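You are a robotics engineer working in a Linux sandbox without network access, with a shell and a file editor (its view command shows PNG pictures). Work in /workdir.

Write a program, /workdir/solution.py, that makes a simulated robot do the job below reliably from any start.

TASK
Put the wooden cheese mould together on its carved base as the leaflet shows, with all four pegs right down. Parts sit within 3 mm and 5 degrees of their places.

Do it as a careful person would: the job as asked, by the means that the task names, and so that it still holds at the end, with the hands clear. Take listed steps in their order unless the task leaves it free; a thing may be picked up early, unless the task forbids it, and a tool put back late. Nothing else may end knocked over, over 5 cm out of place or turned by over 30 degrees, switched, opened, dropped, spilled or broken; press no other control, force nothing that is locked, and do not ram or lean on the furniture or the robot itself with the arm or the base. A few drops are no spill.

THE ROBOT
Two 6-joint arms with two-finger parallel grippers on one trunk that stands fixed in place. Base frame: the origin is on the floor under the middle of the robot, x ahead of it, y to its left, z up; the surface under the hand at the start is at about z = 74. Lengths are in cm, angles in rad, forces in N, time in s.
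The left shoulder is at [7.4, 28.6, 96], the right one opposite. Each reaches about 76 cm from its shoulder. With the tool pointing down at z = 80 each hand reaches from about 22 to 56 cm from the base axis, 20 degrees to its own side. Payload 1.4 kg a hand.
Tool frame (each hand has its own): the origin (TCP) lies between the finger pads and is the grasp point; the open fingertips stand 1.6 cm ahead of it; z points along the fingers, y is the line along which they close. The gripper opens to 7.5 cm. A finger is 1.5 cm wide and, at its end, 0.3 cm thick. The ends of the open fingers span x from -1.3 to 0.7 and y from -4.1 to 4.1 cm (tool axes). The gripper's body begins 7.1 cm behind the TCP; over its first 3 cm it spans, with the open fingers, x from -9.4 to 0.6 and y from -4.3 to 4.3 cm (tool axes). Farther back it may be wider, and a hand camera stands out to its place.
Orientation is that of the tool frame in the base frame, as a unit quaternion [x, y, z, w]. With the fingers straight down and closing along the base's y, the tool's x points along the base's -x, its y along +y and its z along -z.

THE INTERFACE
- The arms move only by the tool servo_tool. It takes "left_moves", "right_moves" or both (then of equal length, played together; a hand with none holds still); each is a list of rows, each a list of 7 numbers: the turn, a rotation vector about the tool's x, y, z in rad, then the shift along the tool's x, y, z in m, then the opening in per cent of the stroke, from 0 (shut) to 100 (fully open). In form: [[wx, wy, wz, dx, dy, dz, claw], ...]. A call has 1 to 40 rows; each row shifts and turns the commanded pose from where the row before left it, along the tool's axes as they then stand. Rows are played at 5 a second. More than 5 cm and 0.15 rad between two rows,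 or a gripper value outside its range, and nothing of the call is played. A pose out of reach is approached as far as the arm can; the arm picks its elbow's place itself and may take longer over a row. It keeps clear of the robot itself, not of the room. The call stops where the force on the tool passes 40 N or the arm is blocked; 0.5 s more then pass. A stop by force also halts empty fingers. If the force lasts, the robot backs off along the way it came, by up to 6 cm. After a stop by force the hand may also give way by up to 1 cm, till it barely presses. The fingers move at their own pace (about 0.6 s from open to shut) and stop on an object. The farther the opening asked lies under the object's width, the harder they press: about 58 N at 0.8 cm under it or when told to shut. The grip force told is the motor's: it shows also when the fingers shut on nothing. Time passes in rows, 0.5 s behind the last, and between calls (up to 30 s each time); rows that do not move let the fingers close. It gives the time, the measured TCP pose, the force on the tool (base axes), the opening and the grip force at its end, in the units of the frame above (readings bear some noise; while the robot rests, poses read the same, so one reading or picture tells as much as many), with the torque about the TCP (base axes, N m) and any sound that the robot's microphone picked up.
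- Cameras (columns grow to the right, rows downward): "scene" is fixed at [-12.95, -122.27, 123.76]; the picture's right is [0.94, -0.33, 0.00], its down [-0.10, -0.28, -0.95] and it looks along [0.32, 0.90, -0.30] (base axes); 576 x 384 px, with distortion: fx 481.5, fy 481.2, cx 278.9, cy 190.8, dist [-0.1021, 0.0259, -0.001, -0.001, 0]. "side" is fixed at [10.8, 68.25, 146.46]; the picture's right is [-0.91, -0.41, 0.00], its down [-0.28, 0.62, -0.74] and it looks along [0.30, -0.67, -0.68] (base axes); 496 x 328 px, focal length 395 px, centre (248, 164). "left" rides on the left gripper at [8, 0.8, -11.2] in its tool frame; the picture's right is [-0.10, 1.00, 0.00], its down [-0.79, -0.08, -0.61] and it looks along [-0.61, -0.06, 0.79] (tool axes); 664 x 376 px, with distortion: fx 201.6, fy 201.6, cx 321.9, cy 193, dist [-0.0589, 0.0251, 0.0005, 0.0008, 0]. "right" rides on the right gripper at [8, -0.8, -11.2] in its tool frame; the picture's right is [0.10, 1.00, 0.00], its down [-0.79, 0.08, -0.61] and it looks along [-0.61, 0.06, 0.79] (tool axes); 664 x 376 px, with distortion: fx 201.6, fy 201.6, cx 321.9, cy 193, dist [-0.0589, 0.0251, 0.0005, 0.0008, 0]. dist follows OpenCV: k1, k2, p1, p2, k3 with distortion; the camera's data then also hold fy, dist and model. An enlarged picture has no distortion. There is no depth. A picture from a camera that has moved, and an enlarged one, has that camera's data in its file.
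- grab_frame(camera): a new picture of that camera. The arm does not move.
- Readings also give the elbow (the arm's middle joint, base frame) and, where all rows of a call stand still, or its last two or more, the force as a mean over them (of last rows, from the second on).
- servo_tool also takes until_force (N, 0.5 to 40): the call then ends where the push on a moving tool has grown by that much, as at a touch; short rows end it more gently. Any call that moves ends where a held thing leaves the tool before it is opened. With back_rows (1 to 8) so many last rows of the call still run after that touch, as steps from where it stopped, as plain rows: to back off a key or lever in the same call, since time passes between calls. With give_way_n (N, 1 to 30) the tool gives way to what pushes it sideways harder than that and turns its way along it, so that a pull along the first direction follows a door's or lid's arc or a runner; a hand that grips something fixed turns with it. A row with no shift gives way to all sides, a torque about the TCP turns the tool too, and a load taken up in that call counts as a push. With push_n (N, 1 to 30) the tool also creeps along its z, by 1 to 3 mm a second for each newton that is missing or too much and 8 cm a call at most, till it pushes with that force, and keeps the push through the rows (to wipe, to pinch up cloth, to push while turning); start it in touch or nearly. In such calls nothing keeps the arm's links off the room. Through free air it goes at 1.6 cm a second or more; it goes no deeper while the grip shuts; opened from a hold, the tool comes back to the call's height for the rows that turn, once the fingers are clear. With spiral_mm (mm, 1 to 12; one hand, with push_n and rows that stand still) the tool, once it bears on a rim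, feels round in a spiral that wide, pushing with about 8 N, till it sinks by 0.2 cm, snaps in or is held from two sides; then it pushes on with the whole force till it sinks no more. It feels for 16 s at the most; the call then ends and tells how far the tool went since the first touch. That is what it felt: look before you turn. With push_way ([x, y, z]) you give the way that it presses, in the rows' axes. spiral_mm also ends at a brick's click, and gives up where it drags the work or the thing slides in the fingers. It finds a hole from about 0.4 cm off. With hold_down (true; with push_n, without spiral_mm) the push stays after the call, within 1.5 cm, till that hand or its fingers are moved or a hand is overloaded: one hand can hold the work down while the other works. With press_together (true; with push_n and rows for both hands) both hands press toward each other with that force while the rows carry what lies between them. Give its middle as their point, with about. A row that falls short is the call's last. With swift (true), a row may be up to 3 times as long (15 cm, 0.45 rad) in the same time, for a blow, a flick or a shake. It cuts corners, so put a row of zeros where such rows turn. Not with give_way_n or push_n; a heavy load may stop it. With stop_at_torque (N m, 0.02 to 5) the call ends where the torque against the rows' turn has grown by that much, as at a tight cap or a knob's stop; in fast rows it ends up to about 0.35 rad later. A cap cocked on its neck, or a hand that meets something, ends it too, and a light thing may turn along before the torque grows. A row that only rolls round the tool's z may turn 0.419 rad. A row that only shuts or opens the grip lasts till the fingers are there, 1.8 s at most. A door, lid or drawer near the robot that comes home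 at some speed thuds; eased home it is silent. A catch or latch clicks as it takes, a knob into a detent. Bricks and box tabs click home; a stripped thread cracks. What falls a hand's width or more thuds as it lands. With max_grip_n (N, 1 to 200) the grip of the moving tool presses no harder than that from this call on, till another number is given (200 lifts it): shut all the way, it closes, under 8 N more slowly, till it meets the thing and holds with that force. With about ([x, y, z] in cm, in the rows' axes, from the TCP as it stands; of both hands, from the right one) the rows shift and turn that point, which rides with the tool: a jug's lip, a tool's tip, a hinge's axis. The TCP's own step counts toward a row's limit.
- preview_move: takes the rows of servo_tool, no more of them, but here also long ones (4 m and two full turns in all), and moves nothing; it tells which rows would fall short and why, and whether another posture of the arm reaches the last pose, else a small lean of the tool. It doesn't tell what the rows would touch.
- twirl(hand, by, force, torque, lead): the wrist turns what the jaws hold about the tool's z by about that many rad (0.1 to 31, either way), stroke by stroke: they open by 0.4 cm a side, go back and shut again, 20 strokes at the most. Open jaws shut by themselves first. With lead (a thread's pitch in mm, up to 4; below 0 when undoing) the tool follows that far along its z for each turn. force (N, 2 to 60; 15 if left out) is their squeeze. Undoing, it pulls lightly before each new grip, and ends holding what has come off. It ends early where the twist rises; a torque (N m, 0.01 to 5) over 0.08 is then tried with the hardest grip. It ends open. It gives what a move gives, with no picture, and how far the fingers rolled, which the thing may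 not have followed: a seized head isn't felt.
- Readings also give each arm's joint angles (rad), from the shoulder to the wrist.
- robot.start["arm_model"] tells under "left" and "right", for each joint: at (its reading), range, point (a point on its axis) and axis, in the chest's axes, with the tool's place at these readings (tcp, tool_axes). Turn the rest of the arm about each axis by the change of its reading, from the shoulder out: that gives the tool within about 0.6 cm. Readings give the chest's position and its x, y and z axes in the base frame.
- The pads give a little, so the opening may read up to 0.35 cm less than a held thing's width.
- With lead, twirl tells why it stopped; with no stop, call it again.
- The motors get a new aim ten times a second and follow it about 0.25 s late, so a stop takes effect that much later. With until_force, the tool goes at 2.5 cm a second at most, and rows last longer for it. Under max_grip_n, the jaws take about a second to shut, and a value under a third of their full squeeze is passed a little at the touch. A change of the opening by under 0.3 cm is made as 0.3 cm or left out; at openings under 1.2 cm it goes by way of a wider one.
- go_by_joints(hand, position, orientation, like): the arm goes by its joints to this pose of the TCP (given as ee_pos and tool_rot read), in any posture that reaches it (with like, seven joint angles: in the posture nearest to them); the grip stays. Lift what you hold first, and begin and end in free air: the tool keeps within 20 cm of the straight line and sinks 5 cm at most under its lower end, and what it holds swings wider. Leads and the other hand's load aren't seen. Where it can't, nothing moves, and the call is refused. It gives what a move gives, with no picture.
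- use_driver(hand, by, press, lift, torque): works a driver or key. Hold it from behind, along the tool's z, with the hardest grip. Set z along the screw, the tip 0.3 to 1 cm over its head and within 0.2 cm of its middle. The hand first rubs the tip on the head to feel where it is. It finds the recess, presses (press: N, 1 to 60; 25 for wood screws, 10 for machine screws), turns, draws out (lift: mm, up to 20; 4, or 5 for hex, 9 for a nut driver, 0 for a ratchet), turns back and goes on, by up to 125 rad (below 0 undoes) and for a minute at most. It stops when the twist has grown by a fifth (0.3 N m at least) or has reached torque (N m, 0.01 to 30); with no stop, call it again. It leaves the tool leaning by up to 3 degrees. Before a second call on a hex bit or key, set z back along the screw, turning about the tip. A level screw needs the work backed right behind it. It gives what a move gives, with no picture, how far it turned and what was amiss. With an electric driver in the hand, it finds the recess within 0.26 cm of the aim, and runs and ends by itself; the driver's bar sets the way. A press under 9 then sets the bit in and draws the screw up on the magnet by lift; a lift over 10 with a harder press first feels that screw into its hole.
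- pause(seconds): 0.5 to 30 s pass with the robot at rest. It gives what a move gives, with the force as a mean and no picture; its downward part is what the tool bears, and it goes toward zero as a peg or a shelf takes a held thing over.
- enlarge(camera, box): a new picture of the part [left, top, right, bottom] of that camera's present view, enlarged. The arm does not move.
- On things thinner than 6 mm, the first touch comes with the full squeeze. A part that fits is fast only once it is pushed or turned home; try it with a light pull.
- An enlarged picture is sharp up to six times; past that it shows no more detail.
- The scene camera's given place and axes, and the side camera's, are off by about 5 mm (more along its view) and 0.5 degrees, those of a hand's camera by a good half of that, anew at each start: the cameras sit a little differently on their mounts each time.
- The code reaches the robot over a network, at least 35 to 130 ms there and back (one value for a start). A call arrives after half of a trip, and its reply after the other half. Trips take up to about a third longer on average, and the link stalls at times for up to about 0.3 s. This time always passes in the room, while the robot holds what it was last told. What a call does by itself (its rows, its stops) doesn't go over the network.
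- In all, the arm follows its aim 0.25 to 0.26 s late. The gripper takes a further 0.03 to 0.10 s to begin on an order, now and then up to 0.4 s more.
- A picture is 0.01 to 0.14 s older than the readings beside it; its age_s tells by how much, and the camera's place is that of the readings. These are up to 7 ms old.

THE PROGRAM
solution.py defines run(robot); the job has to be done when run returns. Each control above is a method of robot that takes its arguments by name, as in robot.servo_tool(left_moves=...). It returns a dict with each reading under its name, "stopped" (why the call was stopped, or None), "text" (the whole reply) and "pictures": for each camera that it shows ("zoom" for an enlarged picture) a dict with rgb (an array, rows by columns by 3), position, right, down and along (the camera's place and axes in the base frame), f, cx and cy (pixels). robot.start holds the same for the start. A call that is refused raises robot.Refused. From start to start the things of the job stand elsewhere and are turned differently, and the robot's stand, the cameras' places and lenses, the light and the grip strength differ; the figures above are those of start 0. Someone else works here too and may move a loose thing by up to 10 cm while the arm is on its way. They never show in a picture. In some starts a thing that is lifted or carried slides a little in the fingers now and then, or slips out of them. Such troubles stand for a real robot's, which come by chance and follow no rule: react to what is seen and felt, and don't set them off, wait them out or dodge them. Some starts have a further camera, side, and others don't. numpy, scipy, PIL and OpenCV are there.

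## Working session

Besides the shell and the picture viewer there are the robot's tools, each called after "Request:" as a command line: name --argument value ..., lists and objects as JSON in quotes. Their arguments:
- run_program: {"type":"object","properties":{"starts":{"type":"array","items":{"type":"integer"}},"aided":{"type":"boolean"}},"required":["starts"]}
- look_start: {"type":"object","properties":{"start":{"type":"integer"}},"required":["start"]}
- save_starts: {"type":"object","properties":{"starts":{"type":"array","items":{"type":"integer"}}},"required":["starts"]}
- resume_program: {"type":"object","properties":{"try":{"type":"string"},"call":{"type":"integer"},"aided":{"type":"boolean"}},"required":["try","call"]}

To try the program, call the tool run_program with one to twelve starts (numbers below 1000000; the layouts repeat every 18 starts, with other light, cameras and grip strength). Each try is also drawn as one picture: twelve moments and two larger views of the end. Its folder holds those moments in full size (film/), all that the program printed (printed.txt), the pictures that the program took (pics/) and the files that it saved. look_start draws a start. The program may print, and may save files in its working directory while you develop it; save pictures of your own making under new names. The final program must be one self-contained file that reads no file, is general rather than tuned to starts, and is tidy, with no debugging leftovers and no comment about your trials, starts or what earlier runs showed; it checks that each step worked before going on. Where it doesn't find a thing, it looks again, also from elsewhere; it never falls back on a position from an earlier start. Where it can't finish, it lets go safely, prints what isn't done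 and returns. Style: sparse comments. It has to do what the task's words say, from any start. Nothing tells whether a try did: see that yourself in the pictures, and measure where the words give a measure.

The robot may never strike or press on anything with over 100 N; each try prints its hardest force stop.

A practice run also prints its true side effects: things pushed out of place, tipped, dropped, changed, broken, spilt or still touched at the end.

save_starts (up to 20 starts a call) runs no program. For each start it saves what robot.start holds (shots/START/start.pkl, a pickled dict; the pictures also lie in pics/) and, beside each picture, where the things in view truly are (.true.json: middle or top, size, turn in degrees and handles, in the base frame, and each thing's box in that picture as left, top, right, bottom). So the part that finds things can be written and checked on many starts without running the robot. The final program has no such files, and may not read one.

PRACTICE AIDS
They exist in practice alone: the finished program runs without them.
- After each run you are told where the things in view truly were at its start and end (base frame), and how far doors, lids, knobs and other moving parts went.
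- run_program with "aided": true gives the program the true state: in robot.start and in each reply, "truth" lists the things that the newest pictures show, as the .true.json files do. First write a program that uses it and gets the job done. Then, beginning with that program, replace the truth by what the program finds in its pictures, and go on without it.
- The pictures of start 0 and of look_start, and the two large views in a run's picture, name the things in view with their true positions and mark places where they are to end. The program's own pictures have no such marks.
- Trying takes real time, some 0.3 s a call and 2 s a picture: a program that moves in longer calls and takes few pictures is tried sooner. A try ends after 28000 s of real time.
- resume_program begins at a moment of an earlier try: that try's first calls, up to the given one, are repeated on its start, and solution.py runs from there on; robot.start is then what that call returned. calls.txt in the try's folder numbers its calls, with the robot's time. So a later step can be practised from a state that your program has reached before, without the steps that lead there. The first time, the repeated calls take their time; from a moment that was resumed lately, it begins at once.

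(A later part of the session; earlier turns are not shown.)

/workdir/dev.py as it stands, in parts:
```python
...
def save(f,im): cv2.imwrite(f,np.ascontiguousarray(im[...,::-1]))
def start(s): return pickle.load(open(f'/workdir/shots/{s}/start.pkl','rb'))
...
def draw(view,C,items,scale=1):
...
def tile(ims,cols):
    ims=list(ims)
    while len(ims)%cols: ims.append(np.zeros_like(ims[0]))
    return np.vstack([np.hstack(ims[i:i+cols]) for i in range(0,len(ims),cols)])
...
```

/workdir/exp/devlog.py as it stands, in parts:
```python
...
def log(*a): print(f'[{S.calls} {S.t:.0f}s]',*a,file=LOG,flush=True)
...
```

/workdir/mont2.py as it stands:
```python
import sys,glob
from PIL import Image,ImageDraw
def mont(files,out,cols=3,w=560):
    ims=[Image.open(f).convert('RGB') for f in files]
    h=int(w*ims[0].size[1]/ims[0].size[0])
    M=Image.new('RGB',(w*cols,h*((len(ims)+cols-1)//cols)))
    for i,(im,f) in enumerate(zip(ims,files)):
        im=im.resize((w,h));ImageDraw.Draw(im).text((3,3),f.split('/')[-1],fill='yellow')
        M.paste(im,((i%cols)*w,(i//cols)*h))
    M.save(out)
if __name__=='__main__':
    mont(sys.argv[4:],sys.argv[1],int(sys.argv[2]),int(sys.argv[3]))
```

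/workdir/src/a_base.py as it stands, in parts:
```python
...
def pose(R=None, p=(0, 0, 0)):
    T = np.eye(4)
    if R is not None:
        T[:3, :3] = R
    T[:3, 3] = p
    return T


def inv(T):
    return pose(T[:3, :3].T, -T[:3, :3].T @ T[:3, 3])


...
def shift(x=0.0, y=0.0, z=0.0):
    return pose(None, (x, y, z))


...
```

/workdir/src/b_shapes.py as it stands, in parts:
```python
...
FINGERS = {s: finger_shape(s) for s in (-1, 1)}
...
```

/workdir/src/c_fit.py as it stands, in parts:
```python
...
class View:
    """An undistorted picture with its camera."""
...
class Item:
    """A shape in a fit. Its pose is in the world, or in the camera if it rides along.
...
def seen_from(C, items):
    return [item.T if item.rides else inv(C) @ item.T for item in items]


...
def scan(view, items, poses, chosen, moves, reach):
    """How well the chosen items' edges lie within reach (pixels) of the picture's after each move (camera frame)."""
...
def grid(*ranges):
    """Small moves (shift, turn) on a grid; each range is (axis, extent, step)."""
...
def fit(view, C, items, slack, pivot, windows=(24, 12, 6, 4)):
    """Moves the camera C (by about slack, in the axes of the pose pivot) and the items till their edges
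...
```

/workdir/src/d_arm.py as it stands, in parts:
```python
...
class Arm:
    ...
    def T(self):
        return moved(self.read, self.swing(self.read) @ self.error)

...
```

```bash
cd /workdir; cat > lg.sh <<'E'
#!/bin/bash
# lg.sh run from to [grep -v pattern]
awk -v a=$2 -v b=$3 '{n=substr($1,2)+0; if(n>=a&&n<=b) print}' runs/$1/log.txt | grep -v "${4:-zzzz}" | sed -E 's/^\[([0-9]+) [0-9]+s\]/\1/; s/ +/ /g; s/\[ /[/g; s/true-est/d/; s/-0\.00/0/g; s/0\.00/0/g' | cut -c1-${W:-135}
E
chmod +x lg.sh; ./lg.sh 034_start8 0 48; echo; ./lg.sh 034_start9 50 96 "look"
```

```text
1 cal left [7.63 0.95 -11.47]
2 cal right [8.08 -0.86 -11.30]
2 MOVE tenon wall [29.80 34.50] seat [0 -5.82] risk 0.0 left skew 0 hold [-0.06 0 5.00] tilt 5 yaw 6
4 claw 3.2 3.22
6 look left tenon wall 0.84 [29.51 34.38 102.43] err [0.47] [-0.79 -3.77] f 321 
7 slide miss [0.09 -0.03 0.11] [0.40 -0.60 -0.26] F [0.9, 0.0, -0.9]
8 look left tenon wall 0.96 [29.51 34.33 102.12] err [0.36] [-0.81 -3.89] f 319 
9 slide miss [0.37 0.06 0.21] [0.40 -1.00 -0.23] F [-0.1, -0.2, -0.5]
11 settle True 2 [0.09 -0.07 0.20] [0.10 -0.28 -0.31]
12 claw 0 1.52
13 slide miss [0 0.03 0.08] [0.03 -0.12 0.06] F [0.5, -0.7, 0.4]
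13 >> put_tenon
15 look left base 0.97 [37.69 7.96 -175.55] err [0.05] [-1.46 -4.81] f 273 
15 HELD tenon 0.95 [0.31 -5.23 3.86 2.73 -3.62 -178.04] d [-0.01 0.10 -0.35] grip [-0.01 -0.03 4.96]
16 slide miss [-0.05 -0.04 0.11] [0.03 0.34 -0.15] F [-1.2, -0.5, -1.0]
17 look left base 0.97 [37.53 7.95 -175.60] err [-0.09] [-1.40 -5.13] f 282 
17 HELD tenon 0.95 [-0.28 -5.98 2.38 3.69 -0.97 -179.86] d [0.03 0.07 -0.37] grip [0 -0.03 4.93]
18 settle True 1 [-0.32 0.07 -0.38] [0.51 1.12 -0.15]
19 sink 0.63 [-0.01 -0.02 -0.03] F [-1.1, -0.2, 3.8]
20 slide miss [-0.21 -0.22 -1.02] [-0.23 0.81 -0.12] F [-1.7, 0.1, 3.6]
21 slide miss [-0.20 -0.44 -1.03] [-0.65 0.67 -0.41] F [-0.8, -0.4, 3.4]
22 slide miss [-0.06 -0.74 -0.65] [-1.35 0.19 -0.15] F [-0.7, 2.0, 0.4]
23 slide miss [0.01 -1.10 -0.65] [-2.25 0.38 0.05] F [-0.7, 1.9, 1.6]
25 look left base 0.96 [37.53 7.80 -175.79] err [-0.10] [-1.37 -4.92] f 281 
25 HELD tenon 0.95 [-0.16 -5.83 2.08 6.62 -0.91 -179.89] d [0.05 0.06 -0.46] grip [0 -0.03 4.87]
26 slide miss [0.13 0.12 0.45] [-0.25 -0.39 -0.22] F [1.8, -0.8, 0.3]
27 look left base 0.96 [37.59 7.92 -175.52] err [-0.11] [-1.40 -4.88] f 280 
27 HELD tenon 0.96 [0.19 -5.86 2.22 4.22 -0.08 179.92] d [0.03 0.08 -0.51] grip [0.01 -0.03 4.79]
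35 settle False 8 [-0.08 0.23 -0.24] [0.11 0.44 0.08]
36 sink 0.49 [-0.07 -0.01 -0.08] F [-0.6, 0.5, 2.0]
37 slide miss [-0.02 -0.16 -0.81] [-0.23 0.33 -0.15] F [-1.8, 0.2, 2.7]
38 slide miss [-0.01 -0.44 -0.83] [-0.91 0.13 -0.04] F [-0.4, 0.4, 3.0]
39 slide miss [0.02 -0.78 -0.85] [-1.36 0.06 -0.08] F [1.1, 1.4, 3.9]
40 slide miss [0.07 -1.18 -0.87] [-2.39 -0.01 -0.07] F [-1.3, 2.3, 1.9]
42 look left base 0.97 [37.51 7.89 -175.67] err [-0.14] [-1.32 -4.96] f 279 
42 HELD tenon 0.96 [-0.12 -5.81 2.29 6.74 -0.43 -179.80] d [0.04 0.03 -0.57] grip [0.01 -0.04 4.76]
43 slide miss [0 -0.01 0.36] [-0.44 0.03 -0.15] F [0.8, 0.5, -0.2]
44 look left base 0.97 [37.57 8.01 -175.43] err [-0.13] [-1.34 -5.02] f 279 
44 HELD tenon 0.96 [0.05 -5.85 2.22 4.38 0.07 179.93] d [0.08 0.18 -0.51] grip [0.01 -0.04 4.80]
45 settle True 1 [-0.02 0.07 -0.21] [-0.39 0.09 -0.04]
46 sink 0.46 [-0.04 -0.02 -0.02] F [-0.9, -0.9, 2.2]
47 slide miss [0.07 -0.09 -0.80] [-0.29 0.12 0.13] F [-0.7, -0.3, 4.5]
48 slide miss [0.11 -0.38 -0.84] [-0.71 -0.01 -0.07] F [-0.3, 1.2, 4.1]

50 press [0 0 -4.00] moved [-0.11 -0.01 -0.19] F [1.6, 0.2, 9.6]
52 HELD tenon 0.12 [-0.14 -6.77 1.83 -1.22 -0.03 -0.53] d [0.03 -0.41 0.17] grip [-3.31 0 4.91]
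53 slide miss [-0.03 0.16 -0.35] [0.56 0.53 0.21] F [-2.4, -1.6, -0.6]
54 HELD tenon 0.10 [-0.01 -5.57 3.07 3.46 0.13 -0.37] d [0.02 -0.42 0.14] grip [-3.31 0 4.91]
62 settle False 8 [0.10 0.11 -0.15] [0.69 0.76 0.19]
63 sink 0.40 [-0.08 -0.15 -0.26] F [-0.2, -0.2, 0.5]
64 slide miss [-0.11 -0.07 -0.55] [-0.09 0.32 0.11] F [1.4, 0.3, 2.1]
65 slide miss [0.13 -0.10 -0.49] [-0.13 0.23 0.23] F [-4.2, -2.1, -0.2]
66 slide miss [-0.08 -0.12 -0.47] [-0.15 0.33 0.24] F [-2.3, -1.1, -0.3]
67 slide miss [-0.31 -0.16 -0.50] [-0.26 0.70 0.32] F [0.9, 1.4, 2.2]
69 HELD tenon 0.17 [0.44 -7.52 1.77 3.59 -0.71 -0.11] d [-0.10 -0.53 0.34] grip [-3.31 0 4.91]
70 slide miss [-0.46 0.03 -0.50] [-0.09 1.22 0.16] F [-0.3, -0.2, 0.8]
71 press [0 0 -4.00] moved [-0.12 -0.03 -0.22] F [0.0, -0.9, 5.3]
73 HELD tenon 0.14 [0.03 -6.65 1.85 -1.36 -0.32 -0.24] d [0.06 -0.44 0.25] grip [-3.31 0 4.91]
74 slide miss [-0.01 0.16 0.01] [0.76 0.31 -0.04] F [1.3, -0.2, 0.0]
75 HELD tenon 0.12 [-0.11 -5.86 2.65 3.50 0.30 -0.18] d [0.01 -0.39 0.16] grip [-3.31 0 4.91]
83 settle True 8 [-0.24 -0.13 -0.48] [-0.27 1.07 -0.02]
84 sink 0.73 [-0.25 -0.11 -0.62] F [-1.9, -0.2, 0.6]
85 slide miss [0.09 -0.11 -0.47] [-0.07 0.33 0.11] F [0.7, -0.4, 0.3]
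86 slide miss [-0.01 -0.21 -0.48] [-0.13 0.33 0.08] F [1.2, 0.3, 0.7]
87 slide miss [0.08 -0.19 -0.44] [-0.31 0.09 0.11] F [-1.7, -0.1, 0.1]
88 slide miss [0.09 -0.26 -0.43] [-0.28 0.22 0.23] F [-0.5, -0.7, 0.2]
90 HELD tenon 0.13 [0.33 -7.01 1.82 3.93 -0.49 -0.10] d [-0.03 -0.49 0.28] grip [-3.31 0 4.91]
91 slide miss [0.47 0.05 0.76] [0.48 -1.07 -0.46] F [0.3, -0.3, -0.1]
92 HELD tenon 0.36 [-0.33 -5.05 1.87 4.63 1.02 0.61] d [0.07 -0.43 0.14] grip [-3.31 0 4.91]
```

```bash
cd /workdir && ./lg.sh 034_start9 0 44 "slide\|settle\|sink"; ls runs/034_start9/fit0[0-4]* | tr '\n' ' '; python3 mont2.py v/a.png 3 520 runs/034_start9/pics/00[12]_zoom.png $(ls runs/034_start9/fit0[0-4]* | sed -n '4,7p')
```

```text
1 cal left [7.90 0.94 -11.42]
2 cal right [8.15 -0.91 -11.08]
2 DRAW [-4.50 -2.00 0 0 0 0.84] 1 [-0.24 7.07 2.81 0 160 0]
4 claw 2.0 2.03
6 look left base 0.95 [57.15 7.23 18.49] err [-0.31] [0.57 0.18] f 297 
8 look left base 0.91 [57.09 7.10 18.42] err [-0.35] [0.60 0.30] f 321 
12 claw 0 0.75
15 >> release
16 claw 2.0 2.05
18 look left base 0.93 [52.81 5.42 67.24] err [-0.37] [1.05 0.47] f 327 
18 MOVE tenon wall [40.40 -18.40] seat [0 -5.82] risk 4.3 right skew 0 hold [-3.40 0 4.87] tilt 35 yaw 67
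20 claw 3.2 3.25
22 look right tenon wall 0.95 [40.77 -18.72 95.12] err [0.56] [1.72 -0.12] f 369 
24 look right tenon wall 0.93 [40.79 -18.62 95.02] err [0.52] [1.85 -0.17] f 361 
28 claw 0 1.53
29 >> put_tenon
31 look right base 0.84 [53.12 5.88 63.14] err [-0.24] [1.14 1.50] f 250 
31 HELD tenon 0.39 [-0.95 -5.12 2.15 5.52 3.37 4.34] d [0.06 -0.45 0.17] grip [-3.31 0 4.91]
33 look right base 0.84 [52.98 5.99 63.03] err [-0.25] [0.98 1.52] f 289 
33 HELD tenon 0.33 [-0.43 -5.34 1.87 4.82 0.87 0.63] d [-0.01 -0.44 0.14] grip [-3.31 0 4.91]
runs/034_start9/fit006.jpg runs/034_start9/fit008.jpg runs/034_start9/fit018.jpg runs/034_start9/fit022.jpg runs/034_start9/fit024.jpg runs/034_start9/fit031.jpg runs/034_start9/fit033.jpg runs/034_start9/fit048.jpg 
```

View /workdir/v/a.png

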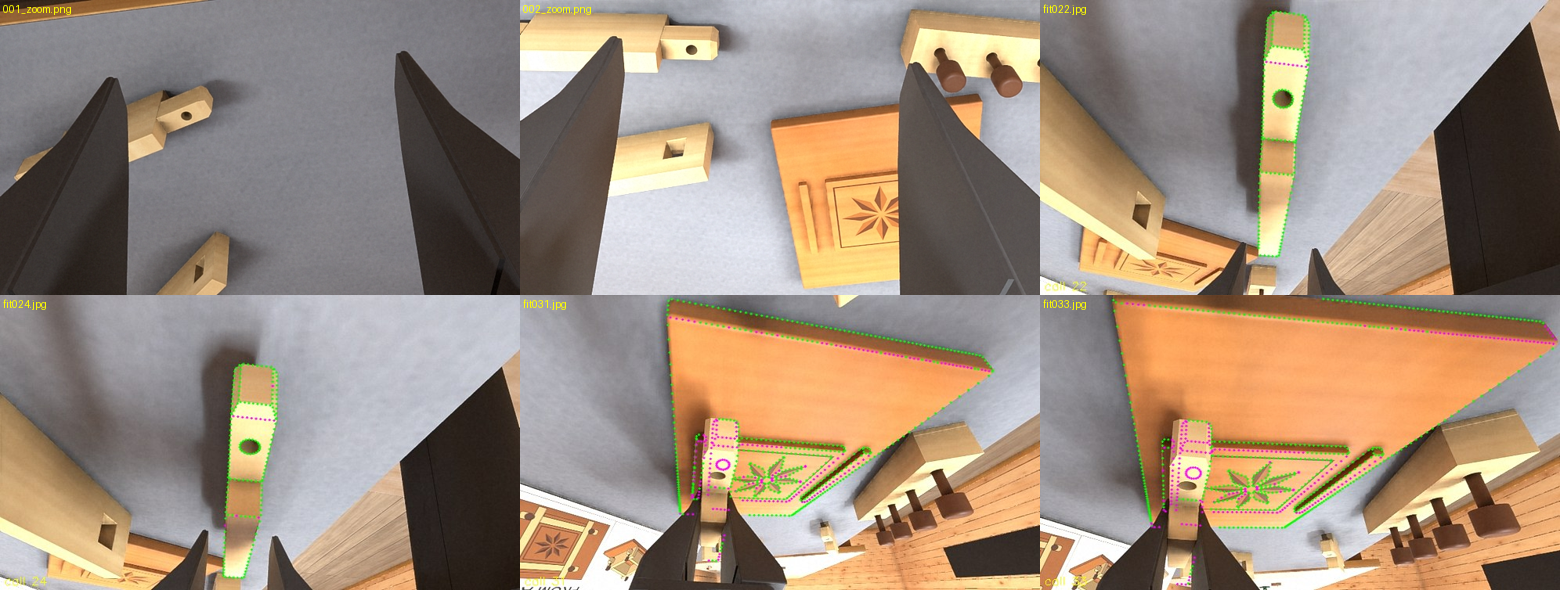

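```bash
cd /workdir && for s in 2 11 6 10; do echo == $s; grep "MOVE\|DRAW\|TROUBLE\|STOPPED\|TEXT\|SHORT\|cal " runs/034_start$s/log.txt | sed -E 's/ +/ /g; s/hold.*tilt/tilt/' | cut -c1-110 | grep -v "MOVE tenon"; done
```

```text
== 2
[1 0s] cal left [ 8.01 0.85 -11.19]
[2 0s] cal right [ 7.69 -0.68 -11.19]
[2 0s] DRAW [-7.50 -6.00 0.00 0.00 0.00 0.84] 1 [ -0.24 7.07 2.81 0.00 160.00 0.00]
[115 199s] MOVE slotted wall [61.60 24.20] seat [5.80 0.00] risk 0.8 left skew 0 tilt 25 yaw -37
[151 252s] MOVE slotted wall [ 51.00 -22.20] seat [-5.80 0.00] risk 0.0 right skew 0 tilt 5 yaw -38
[202 321s] MOVE peg [36.63 15.10] seat [ 7.20 -5.82] risk 2.4 left skew 0 tilt 35 yaw -36
[350 524s] SHORT ['left hand out of reach, approached as far as the arm can: row 1 (row 1: the arm is stretche
[351 525s] TROUBLE the left arm fell short
== 11
[1 0s] cal left [ 7.85 0.84 -11.33]
[2 0s] cal right [ 7.87 -0.56 -11.20]
[66 112s] MOVE slotted wall [ 29.60 -15.90] seat [5.80 0.00] risk 0.0 right skew 0 tilt 10 yaw 83
[96 164s] MOVE slotted wall [44.00 35.30] seat [-5.80 0.00] risk 0.0 left skew 0 tilt 5 yaw 77
[126 218s] MOVE peg [20.19 15.60] seat [-7.20 -5.82] risk 0.1 left skew 0 tilt 0 yaw -126
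[178 298s] MOVE peg [20.59 12.68] seat [-7.20 5.82] risk 0.1 left skew 0 tilt 0 yaw -142
[344 525s] MOVE peg [20.93 8.85] seat [ 7.20 -5.82] risk 0.0 left skew 0 tilt 5 yaw -6
[570 813s] MOVE peg [21.13 4.99] seat [7.20 5.82] risk 0.0 left skew 0 tilt 5 yaw -7
[859 1189s] TROUBLE a peg does not find its hole
== 6
[1 0s] cal left [ 7.97 0.83 -11.20]
[2 0s] cal right [ 8.13 -0.73 -10.72]
[2 0s] DRAW [-4.50 -2.00 0.00 0.00 0.00 -0.42] -1 [ 0.18 7.07 2.83 -178.46 0.00 23.49]
[99 170s] MOVE slotted wall [ 52.40 -41.00] seat [-5.80 0.00] risk 0.6 right skew 0 tilt 20 yaw 52
[138 231s] MOVE slotted wall [46.00 33.80] seat [5.80 0.00] risk 0.0 left skew 0 tilt 5 yaw 52
[171 287s] MOVE peg [30.07 -5.73] seat [-7.20 -5.82] risk 2.1 right skew 0 tilt 30 yaw 48
[254 408s] MOVE peg [30.19 -8.86] seat [ 7.20 -5.82] risk 0.0 left skew 0 tilt 10 yaw -38
[393 609s] MOVE peg [ 30.67 -14.69] seat [-7.20 5.82] risk 0.0 right skew 0 tilt 5 yaw 125
[448 706s] MOVE peg [ 30.91 -16.32] seat [7.20 5.82] risk 0.0 right skew 0 tilt 5 yaw -38
== 10
[1 0s] cal left [ 7.91 0.79 -11.53]
[2 0s] cal right [ 7.97 -0.73 -11.16]
[2 0s] DRAW [-9.00 -2.00 0.00 0.00 0.00 0.00] -1 [ 0.30 -7.07 2.78 -175.73 0.00 38.96]
[74 142s] MOVE slotted wall [ 59.50 -29.00] seat [5.80 0.00] risk 1.3 right skew 12 tilt 10 yaw -18
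[117 208s] MOVE slotted wall [49.10 35.70] seat [-5.80 0.00] risk 0.3 left skew 0 tilt 15 yaw -18
[145 260s] MOVE peg [34.96 5.60] seat [-7.20 5.82] risk 2.3 left skew 0 tilt 35 yaw -32
[187 324s] MOVE peg [35.20 -3.01] seat [7.20 5.82] risk 0.8 right skew 0 tilt 25 yaw 57
[231 399s] MOVE peg [34.45 9.39] seat [-7.20 -5.82] risk 0.0 left skew 0 tilt 5 yaw -123
[291 494s] MOVE peg [34.90 0.63] seat [ 7.20 -5.82] risk 0.0 right skew 0 tilt 5 yaw 73
```

```bash
cd /workdir && ./lg.sh 034_start2 209 262 "settle\|slide\|  slott\|tenon.* 5\.[789]" | grep -v "^[0-9]* look" | cut -c1-112; echo; ./lg.sh 034_start2 150 202 "settle\|slide\|look\|sink\|claw" | tail -8 | cut -c1-112
```

```text
210 claw 0 1.56
211 >> put_peg
213 tenon 0.83 [0.07 -5.79 1.45 -0.43 0.17 0.36] d [0.08 -0.05 -0.05]
213 HELD peg 0.18 [2.45 -5.88 10.80 -0.67 -1.03 -88.93] d [-0.48 -0.01 -0.10] grip [-0.44 0 6.80]
215 tenon 0.92 [0.06 -5.71 1.50 -0.77 -0.22 0.27] d [0.10 -0.16 -0.10]
215 HELD peg 0.11 [3.64 -5.75 8.86 0.12 -0.34 -89.61] d [-0.40 -0.08 -0.06] grip [-0.44 0 6.80]
217 sink 1.13 [-0.06 0.03 -0.75] F [-3.2, 0.6, 0.2]
218 press [0 0 -3.00] moved [-0.05 -0.01 -0.08] F [1.2, -0.8, 3.1]
220 tenon 0.93 [0.07 -5.71 1.49 -0.68 -0.17 0.23] d [0.10 -0.15 -0.09]
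220 HELD peg 0.10 [3.76 -5.62 7.45 0.27 0.95 -89.40] d [-0.43 -0.08 -0.05] grip [-0.44 0 6.80]
221 tenon 0.93 [0.06 -5.71 1.49 -0.66 -0.16 0.21] d [0.10 -0.14 -0.09]
221 HELD peg 0.10 [3.76 -5.67 7.40 0.28 0.99 -89.41] d [-0.43 -0.02 0] grip [-0.50 0 6.85]
222 sink -1.00 [0.11 -0.06 0.53] F [0.6, -0.1, -1.0]
223 sink -0.46 [0.06 -0.01 0.65] F [0.9, -1.6, -0.8]
225 tenon 0.98 [0.11 -5.81 1.40 -0.55 -0.12 0.34] d [0.05 -0.04 0]
225 HELD peg 0.06 [7.36 -6.24 7.40 -0.23 -0.80 -89.83] d [-0.46 0.08 0.01] grip [-0.50 0 6.85]
231 tenon 0.97 [0.11 -5.83 1.40 -0.64 -0.12 0.30] d [0.05 -0.02 0]
231 HELD peg 0.07 [7.45 -6.53 7.39 -0.21 -0.43 -89.76] d [-0.46 0.09 0.01] grip [-0.50 0 6.85]
237 tenon 0.97 [0.12 -5.86 1.40 -0.62 -0.17 -0.01] d [0.04 0.01 0]
237 HELD peg 0.07 [7.44 -6.66 7.39 -0.36 -0.11 -89.77] d [-0.42 0.02 0.01] grip [-0.50 0 6.85]
243 tenon 0.97 [0.11 -5.87 1.43 0.31 -0.19 0.06] d [-0.03 0.01 -0.03]
243 HELD peg 0.09 [7.64 -6.77 7.41 0.15 0.15 -90.02] d [-0.53 0.07 -0.01] grip [-0.50 0 6.85]
249 sink 2.70 [0.64 -0.34 -0.08] F [1.7, -0.5, 7.5]
250 press [0 0 -4.00] moved [0.01 -0.02 -0.01] F [1.6, -0.4, 8.2]
251 press [0 0 -7.00] moved [0.01 0.12 -0.11] F [-2.9, 2.0, 7.5]
253 tenon 0.98 [0.12 -5.87 1.40 -0.74 -0.16 -0.08] d [0.04 0.01 0]
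253 HELD peg 0.07 [7.68 -8.09 7.86 0.07 -0.98 -90.27] d [-0.46 0.30 0.04] grip [-0.50 0 6.85]
254 tenon 0.97 [0.12 -5.87 1.40 -0.74 -0.14 -0.07] d [0.04 0.01 0]
254 HELD peg 0.07 [7.69 -8.08 7.86 0.05 -1.01 -90.25] d [-0.46 0.29 0.04] grip [-0.50 0 6.85]
260 tenon 0.92 [0.07 -5.87 1.40 -0.76 0.02 -0.17] d [-0.06 0.03 0]
260 HELD peg 0.05 [7.52 -5.91 5.62 -0.60 4.98 -90.12] d [-0.52 0.45 0.09] grip [-0.50 0 6.85]

199 tenon 0.45 [-1.76 -5.82 1.37 -0.57 -0.06 0.11] d [1.91 -0.03 0.03]
199 HELD slott 0.97 [-5.85 -0.09 1.49 -0.54 0.28 -89.94] d [0.13 -0.07 0.01] grip [-0.09 0.03 5.21]
199 >> release
202 tenon 0.89 [0.05 5.76 1.38 -0.25 -0.11 0.43] d [-0.05 0.03 0.02]
202 slott 0.95 [6.03 0.13 1.38 -0.02 0.12 -89.25] d [0.02 0.06 0.02]
202 tenon 0.53 [-1.76 -5.82 1.37 -0.57 -0.06 0.11] d [1.91 -0.03 0.03]
202 slott 0.87 [-5.79 -0.13 1.42 -0.18 0.12 -89.97] d [0.02 -0.09 -0.02]
202 MOVE peg [36.63 15.10] seat [7.20 -5.82] risk 2.4 left skew 0 hold [-0.40 0 6.92] tilt 35 yaw -36
```

```bash
cd /workdir && ./lg.sh 034_start11 184 262 "settle\|slide\|  slott\|look\|tenon.*-5\.[789]" | grep -v "^[0-9]* \(slott\|peg\)" | cut -c1-112
```

```text
187 claw 0 1.55
188 >> put_peg
191 tenon 0.92 [0.36 5.86 1.41 -0.32 -0.01 179.78] d [0.03 0.03 -0.01]
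191 HELD peg 0.99 [-3.90 7.16 10.28 0.64 -1.46 44.55] d [0.01 0.01 -0.17] grip [0.07 -0.02 7.20]
193 tenon 0.90 [0.34 5.90 1.42 -0.80 -0.01 179.81] d [0.04 0.02 -0.02]
193 HELD peg 0.99 [-3.02 5.75 8.26 -0.60 0.07 44.61] d [-0.02 0.04 -0.06] grip [0.06 -0.01 7.22]
195 sink 1.03 [-0.12 0.18 -0.69] F [0.9, -0.7, 4.7]
196 press [0 0 -3.00] moved [-0.02 -0.07 -0.06] F [1.0, -1.0, 8.3]
198 tenon 0.91 [0.33 5.90 1.41 -0.93 -0.08 179.91] d [-0.05 0.01 -0.01]
198 HELD peg 0.99 [-3.41 5.52 7.46 -0.22 0.23 45.07] d [-0.03 0.10 -0.06] grip [0.06 -0.01 7.22]
199 tenon 0.91 [0.34 5.90 1.41 -0.97 -0.09 179.90] d [-0.06 0.01 -0.01]
199 HELD peg 0.99 [-3.39 5.52 7.41 -0.16 0.44 45.08] d [-0.06 0.10 -0.01] grip [0 0 7.28]
200 sink -0.99 [-0.05 0.05 0.50] F [1.4, -0.6, 0.2]
201 sink -0.49 [-0.04 0.06 0.10] F [0.9, -1.1, 0.6]
203 tenon 0.87 [0.33 5.91 1.40 -0.88 -0.18 179.79] d [-0.06 0 0]
203 HELD peg 0.99 [-6.86 5.67 7.40 0.40 0.58 44.70] d [0 0.03 0] grip [0 0 7.28]
209 tenon 0.84 [0.25 5.91 1.41 -0.67 -0.20 179.65] d [-0.05 -0.13 -0.01]
209 HELD peg 0.98 [-7.24 5.72 7.41 0.33 1.22 43.12] d [-0.04 -0.13 -0.01] grip [0 0 7.28]
215 tenon 0.84 [0.22 5.91 1.41 -0.69 -0.16 179.62] d [-0.02 -0.13 -0.01]
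215 HELD peg 0.97 [-7.42 5.74 7.40 0.60 1.50 43.12] d [0.02 -0.17 0] grip [0 0 7.28]
221 tenon 0.85 [0.17 5.92 1.41 -0.82 -0.28 179.71] d [0.02 -0.13 -0.01]
221 HELD peg 0.96 [-7.60 5.76 7.40 0.78 1.60 43.14] d [-0.02 -0.12 0.01] grip [0 0 7.28]
227 sink 2.68 [0.15 0.07 -0.05] F [0.5, -1.7, 11.1]
228 press [0 0 -4.00] moved [-0.01 -0.10 0.01] F [0.7, -1.5, 8.2]
229 press [0 0 -7.00] moved [0 -0.04 -0.05] F [1.3, -1.1, 12.0]
231 tenon 0.92 [0.11 5.89 1.43 -0.40 -0.22 179.65] d [-0.01 -0.14 -0.03]
231 HELD peg 0.96 [-7.94 5.75 7.40 1.12 3.11 42.05] d [0.02 -0.10 0.01] grip [0 0 7.28]
232 tenon 0.94 [0.11 5.89 1.43 -0.39 -0.20 179.68] d [-0.01 -0.14 -0.03]
232 HELD peg 0.95 [-7.94 5.75 7.40 1.08 3.11 42.04] d [0.02 -0.10 0.01] grip [0 0 7.28]
238 tenon 0.94 [0.10 5.91 1.40 -0.72 -0.22 179.59] d [-0.02 -0.05 0]
238 HELD peg 0.94 [-8.05 5.73 7.39 1.57 3.21 44.63] d [0.01 -0.09 0.02] grip [0 0 7.28]
244 tenon 0.92 [0.08 5.91 1.40 -0.79 -0.18 179.59] d [0 -0.04 0]
244 HELD peg 0.93 [-8.08 5.74 7.39 1.76 3.24 45.65] d [0.03 -0.09 0.01] grip [0 0 7.28]
250 tenon 0.90 [0.07 5.92 1.39 -0.88 -0.21 179.61] d [0.01 -0.05 0.01]
250 HELD peg 0.94 [-8.13 5.74 7.40 1.69 3.22 45.65] d [-0.02 -0.12 0.01] grip [0 0 7.28]
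256 sink 2.70 [-0.02 0.25 -1.90] F [1.4, -0.9, 6.2]
257 press [0 0 -4.00] moved [-0.03 -0.03 -0.08] F [2.1, -1.1, 10.1]
258 press [0 0 -7.00] moved [0 -0.04 -0.04] F [1.6, -1.8, 10.9]
260 tenon 0.89 [-0.10 5.91 1.42 -0.33 0.65 -179.76] d [0.03 -0.10 0.08]
260 HELD peg 0.82 [-7.93 5.35 5.39 -0.05 3.80 45.33] d [-0.01 -0.10 0.02] grip [0 0 7.28]
261 sink -1.11 [0 -0.01 0.62] F [2.3, -1.8, -0.4]
262 sink -0.48 [-0.10 0.10 -0.05] F [1.7, -0.8, -0.1]
```

```bash
cd /workdir && ./lg.sh 034_start6 421 448 "settle\|slide\|  slott\|look\|tenon.*-5\.[789]" | grep -v "^[0-9]* \(slott\)" | cut -c1-112; ./lg.sh 034_start10 432 454 "settle\|slide\|look" | cut -c1-100 | tail -32
```

```text
421 tenon 0.84 [0.17 5.75 1.14 -0.37 0.17 0.18] d [-0.08 -0.02 0.26]
421 peg 0.34 [-7.46 -5.85 2.70 -0.07 -0.22 -90] d [0.58 0.02 0.20]
421 peg 0 [7.45 -5.77 2.25 0.05 0.03 -180] d [-0.02 -0.07 0.05]
421 HELD peg 0.94 [-7.15 5.65 5.79 0.56 -0.73 -15.85] d [0.05 0.02 -0.09] grip [0.18 0.01 6.76]
423 tenon 0.80 [0.09 5.80 1.36 -0.15 0.19 0.35] d [0.01 -0.06 0.04]
423 peg 0.31 [-7.46 -5.85 2.70 -0.07 -0.22 -90] d [0.58 0.02 0.20]
423 peg 0 [7.45 -5.77 2.25 0.05 0.03 -180] d [-0.02 -0.07 0.05]
423 HELD peg 0.96 [-7.08 5.66 5.80 0.67 -0.92 -16.28] d [0.06 -0.05 -0.10] grip [0.18 0.01 6.76]
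424 sink 1.10 [-0.04 -0.03 -0.46] F [0.3, -0.2, 2.2]
425 press [0 0 -4.00] moved [-0.04 -0.02 -0.21] F [0.3, -0.2, 4.8]
426 press [0 0 -7.00] moved [0.10 -0.04 -0.41] F [1.4, 0.8, 9.5]
428 tenon 0.88 [-0.01 5.79 1.39 0.09 -0.45 0.04] d [0 -0.02 0.21]
428 peg 0.44 [-7.46 -5.85 2.70 -0.07 -0.22 -90] d [0.44 0.03 0.20]
428 peg 0 [7.45 -5.77 2.25 0.05 0.03 -180] d [-0.09 0.01 0.15]
428 HELD peg 0.91 [-7.27 5.78 4.96 0.75 -0.17 -16.30] d [0.08 0 -0.16] grip [0.18 0.01 6.76]
429 press [0 0 -10] moved [-0.11 0.05 -0.87] F [1.6, 0.5, 13.3]
430 press [0 0 -10] moved [-0.01 -0.04 -0.66] F [1.3, 1.0, 12.7]
431 press [0 0 -14.00] moved [-0.16 -0.01 -0.87] F [0.6, 1.2, 13.7]
432 press [0 0 -14.00] moved [0.07 0 -0.18] F [1.3, 0.4, 17.4]
434 tenon 0.90 [-0.03 5.79 1.42 -0.04 -0.38 -0.06] d [0.02 -0.03 0.18]
434 peg 0 [-7.46 -5.85 2.70 -0.07 -0.22 -90] d [0.44 0.03 0.20]
434 peg 0 [7.45 -5.77 2.25 0.05 0.03 -180] d [-0.17 -0.05 0.15]
434 HELD peg 0.94 [-7.35 5.80 2.85 -0.52 0.59 -15.41] d [0.03 -0.01 -0.25] grip [0.18 0.01 6.76]
435 press [0 0 -18.00] moved [-0.40 -0.01 -0.61] F [1.1, 1.2, 20.2]
436 press [0 0 -22.00] moved [-0.13 -0.02 -0.13] F [-0.2, -0.2, 23.3]
438 tenon 0.91 [-0.05 5.82 1.42 0.11 -0.25 0.09] d [-0.04 0.03 0.18]
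438 peg 0 [-7.46 -5.85 2.70 -0.07 -0.22 -90] d [0.44 0.03 0.20]
438 peg 0 [7.45 -5.77 2.25 0.05 0.03 -180] d [-0.09 0.01 0.05]
438 HELD peg 0.95 [-7.36 5.80 2.84 -0.44 0.52 -15.29] d [0.04 -0.01 -0.24] grip [0.18 0.01 6.76]
439 press [0 0 -26.00] moved [-0.69 -0.14 -0.98] F [0.6, 1.5, 27.0]
441 tenon 0.90 [-0.20 5.83 1.95 -0.20 -0.65 0.22] d [0.14 0 -0.35]
441 peg 0 [-7.46 -5.85 2.70 -0.07 -0.22 -90] d [0.44 0.03 0.20]
441 peg 0 [7.45 -5.77 2.25 0.05 0.03 -180] d [-0.09 0.01 0.05]
441 HELD peg 0.98 [-7.40 5.79 2.94 -0.24 0.93 -15.14] d [0.06 0.02 -0.34] grip [0.18 0.01 6.76]
442 press [0 0 -30] moved [-0.79 -0.24 -1.31] F [1.3, 1.1, 30.3]
444 tenon 0.88 [-0.28 5.84 2.12 -0.45 -0.71 0.22] d [0.22 -0.02 -0.62]
444 peg 0 [-7.46 -5.85 2.70 -0.07 -0.22 -90] d [0.44 0.03 0.20]
444 peg 0 [7.45 -5.77 2.25 0.05 0.03 -180] d [-0.17 -0.05 0.05]
444 HELD peg 0.98 [-7.43 5.79 2.95 -0.28 1.05 -14.86] d [0.02 0.10 -0.35] grip [0.18 0.01 6.76]
445 >> release
446 claw 2.9 2.95
448 tenon 0.96 [-0.12 5.83 1.63 0.01 -0.11 0.13] d [0.03 0.01 -0.23]
448 peg 0.85 [-7.37 -5.81 3.16 -2.48 -1.07 -89.98] d [0.21 -0.06 -0.25]
448 peg 0 [7.45 -5.77 2.25 0.05 0.03 -180] d [-0.17 -0.05 0.05]
448 peg 1.00 [-7.48 5.80 3.15 -0.63 1.06 -15.00] d [0.20 0.05 -0.44]
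448 MOVE peg [30.91 -16.32] seat [7.20 5.82] risk 0.0 right skew 0 hold [-0.06 0 7.05] tilt 5 yaw -38
433 HELD peg 0.87 [7.52 -5.82 5.74 -3.95 -4.85 -176.17] d [0.04 0.08 0.08] grip [-0.11 0 7.15]
433 peg 0 [7.26 5.87 2.27 -0.48 -0.03 165.00] d [0.06 -0.05 0.13]
439 sink 1.22 [-0.06 -0.03 -0.93] F [0.4, -0.5, 1.2]
440 press [0 0 -4.00] moved [0 0.03 -0.40] F [1.4, 0.7, 3.9]
441 press [0 0 -7.00] moved [-0.05 0.01 -0.70] F [0.8, 0.9, 5.7]
443 tenon 0.92 [0.23 -5.84 1.36 -0.30 -0.84 -179.66] d [0.04 0.04 0.34]
443 slott 0.60 [-6.21 0.04 1.40 0.12 0.01 88.04] d [0.42 -0.13 0.40]
443 tenon 0.84 [0.18 5.83 1.40 -0.37 0.06 -180] d [-0.04 -0.06 0]
443 slott 0.97 [6.01 -0.06 1.43 1.64 -0.17 90.50] d [-0.05 0.04 -0.02]
443 peg 0 [-7.35 -5.80 2.35 -0.11 1.44 -15.00] d [0.43 -0.14 0.65]
443 peg 0 [-7.22 5.84 2.24 -0.01 -0.02 75.00] d [0.21 -0.22 0.16]
443 HELD peg 0.87 [7.43 -5.77 4.01 -4.42 -5.06 -175.58] d [0.01 0.02 0.11] grip [-0.11 0 7.15]
443 peg 0 [7.26 5.87 2.27 -0.48 -0.03 165.00] d [0.06 -0.05 0.13]
444 press [0 0 -10] moved [-0.18 -0.07 -2.01] F [-0.3, -3.0, 5.9]
446 tenon 0.92 [0.21 -5.86 1.39 -0.45 -0.62 -179.72] d [-0.06 0.13 0.31]
446 slott 0 [-6.21 0.04 1.40 0.12 0.01 88.04] d [0.39 -0.04 0.40]
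446 tenon 0 [0.18 5.83 1.40 -0.37 0.06 -180] d [-0.08 0.04 0]
446 slott 0.96 [5.99 -0.10 1.41 0.98 -0.12 90.54] d [-0.03 0.16 -0.01]
446 peg 0 [-7.35 -5.80 2.35 -0.11 1.44 -15.00] d [0.40 -0.04 0.55]
446 peg 0 [-7.22 5.84 2.24 -0.01 -0.02 75.00] d [0.18 -0.12 0.16]
446 HELD peg 0.84 [7.42 -5.83 2.08 -0.59 -0.02 -178.80] d [0.04 0.18 0.12] grip [-0.11 0 7.15]
446 peg 0 [7.26 5.87 2.27 -0.48 -0.03 165.00] d [0.02 0.05 0.13]
447 >> release
448 claw 2.9 2.96
450 tenon 0.95 [0.22 -5.83 1.40 -0.02 -0.29 -179.80] d [-0.06 0.08 0.30]
450 slott 0.91 [-6.15 -0.03 1.42 -0.05 0 87.80] d [0.34 0.03 0.38]
450 tenon 0.95 [0.15 5.83 1.40 -0.29 0.13 -179.82] d [-0.04 0.03 0]
450 slott 0.92 [5.99 -0.03 1.43 0.77 -0.12 90.50] d [-0.03 0.09 -0.02]
450 peg 0 [-7.35 -5.80 2.35 -0.11 1.44 -15.00] d [0.40 -0.04 0.55]
450 peg 1.00 [-7.22 5.84 2.23 -0.05 -0.07 75.00] d [0.18 -0.12 0.17]
450 peg 1.00 [7.42 -5.82 2.14 -0.16 0.14 180] d [0.05 0.15 0.06]
450 peg 0.93 [7.26 5.88 2.34 -0.43 0.18 165.00] d [0.03 0.03 0.06]
```

```bash
cd /workdir && cat > t18.py <<'E'
from dev import *
np.set_printoptions(precision=2,suppress=True,linewidth=200,floatmode='fixed')
def load(j):
    p=json.load(open(j));p['rgb']=cv2.imread(j[:-5]+'.png')[...,::-1];return View(p)
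def cal(view,mount,gap,slack=0.05):
    def fingers(): return [Item(FINGERS[s], shift(y=s * gap / 2), (0, slack, 0, 0, 0, 0)) for s in (-1, 1)]
    items=fingers();moves=grid((0,0.8,0.1),(1,0.8,0.1),(2,0.9,0.3))
    score=scan(view,items,seen_from(mount,items),[0,1],moves,6)
    m=mount@inv(moves[score.argmax()])
    m=fit(view,m,items,(0.3,0.3,0.3,0.003,0.003,0.003),m,(12,8,6,4))
    return m,items,score.max()
ims=[]
if __name__=='__main__':
  for s in (1,2,3,4,6,7,8,9,10,11,15,33):
    run=f'runs/034_start{s}';o=[]
    for k,name in enumerate(('left','right')):
        v=load(f'{run}/pics/00{k+1}_zoom.json');C=load(f'{run}/pics/000_{name}.json').C
        nominal=pose(np.array([[-0.1,1,0],[-0.79,-0.08,-0.61],[-0.61,-0.06,0.79]]).T*([[1,1,1],[1,1,1],[1,1,1]] if k==0 else [[-1,1,1],[1,-1,-1],[1,1,1]]),(8,0.8*(1-2*k),-11.2))
        st=start(s%18);T=pose(Rot.from_quat(st[name+'_tool_rot']).as_matrix(),st[name+'_ee_pos'])
        m0=inv(T)@View(st['pictures'][name]).C
        m,items,sc=cal(v,m0,7.5)
        o+=[m[:3,3],'%.2f'%sc,np.array([i.share for i in items]),np.array([items[1].T[1,3]-items[0].T[1,3]])]
        if s in (2,6,8,9): ims.append(cv2.resize(draw(v,m,items),(520,295)))
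    print(s,*o);print('      ',' '.join(l.split('cal')[1].strip() for l in open(run+'/log.txt') if ' cal ' in l))
  save('v/a.png',tile(ims,2+1))
E
python3 t18.py
```

```text
1 [  7.82   0.67 -11.17] 0.55 [0.79 0.75] [7.52] [  8.30  -0.75 -11.44] 0.53 [0.71 0.78] [7.52]
       left [  7.85   0.69 -11.21] right [  8.28  -0.77 -11.40]
2 [  7.53   1.31 -10.96] 0.55 [0.79 0.74] [7.50] [  7.67  -0.66 -11.16] 0.50 [0.71 0.75] [7.54]
       left [  8.01   0.85 -11.19] right [  7.69  -0.68 -11.19]
3 [  7.76   0.84 -11.28] 0.52 [0.76 0.71] [7.53] [  8.49  -0.80 -11.95] 0.49 [0.70 0.74] [7.52]
       left [  7.78   0.84 -11.31] right [  8.39  -0.77 -11.82]
4 [  8.07   0.74 -11.70] 0.51 [0.76 0.70] [7.51] [  8.35  -0.66 -11.54] 0.49 [0.72 0.74] [7.51]
       left [  8.06   0.73 -11.65] right [  8.30  -0.67 -11.47]
6 [  7.58   0.58 -11.03] 0.43 [0.78 0.65] [7.52] [  7.66  -0.72 -11.34] 0.47 [0.71 0.73] [7.51]
       left [  7.97   0.83 -11.20] right [  8.13  -0.73 -10.72]
7 [  8.11   1.10 -11.29] 0.52 [0.78 0.74] [7.54] [  8.07  -1.07 -11.28] 0.49 [0.74 0.80] [7.53]
       left [  8.12   1.07 -11.28] right [  8.06  -1.07 -11.27]
8 [  7.64   0.98 -11.47] 0.46 [0.74 0.67] [7.37] [  8.11  -0.85 -11.34] 0.53 [0.75 0.80] [7.54]
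       left [  7.63   0.95 -11.47] right [  8.08  -0.86 -11.30]
9 [  7.93   0.93 -11.44] 0.61 [0.75 0.73] [7.52] [  7.69  -0.45 -11.34] 0.51 [0.69 0.75] [7.52]
       left [  7.90   0.94 -11.42] right [  8.15  -0.91 -11.08]
10 [  7.91   0.78 -11.55] 0.52 [0.76 0.72] [7.52] [  7.98  -0.71 -11.16] 0.51 [0.71 0.82] [7.54]
       left [  7.91   0.79 -11.53] right [  7.97  -0.73 -11.16]
11 [  7.82   0.86 -11.28] 0.49 [0.77 0.74] [7.51] [  7.84  -0.57 -11.15] 0.51 [0.71 0.79] [7.53]
       left [  7.85   0.84 -11.33] right [  7.87  -0.56 -11.20]
15 [  8.09   0.77 -11.37] 0.48 [0.76 0.72] [7.55] [  8.29  -0.97 -11.69] 0.50 [0.72 0.75] [7.52]
       left [  8.09   0.77 -11.38] right [  8.25  -0.96 -11.65]
33 [  7.84   0.61 -11.15] 0.49 [0.76 0.73] [7.55] [  7.60  -0.64 -11.31] 0.49 [0.70 0.71] [7.54]
       left [  7.86   0.61 -11.18] right [  7.61  -0.67 -11.31]
```

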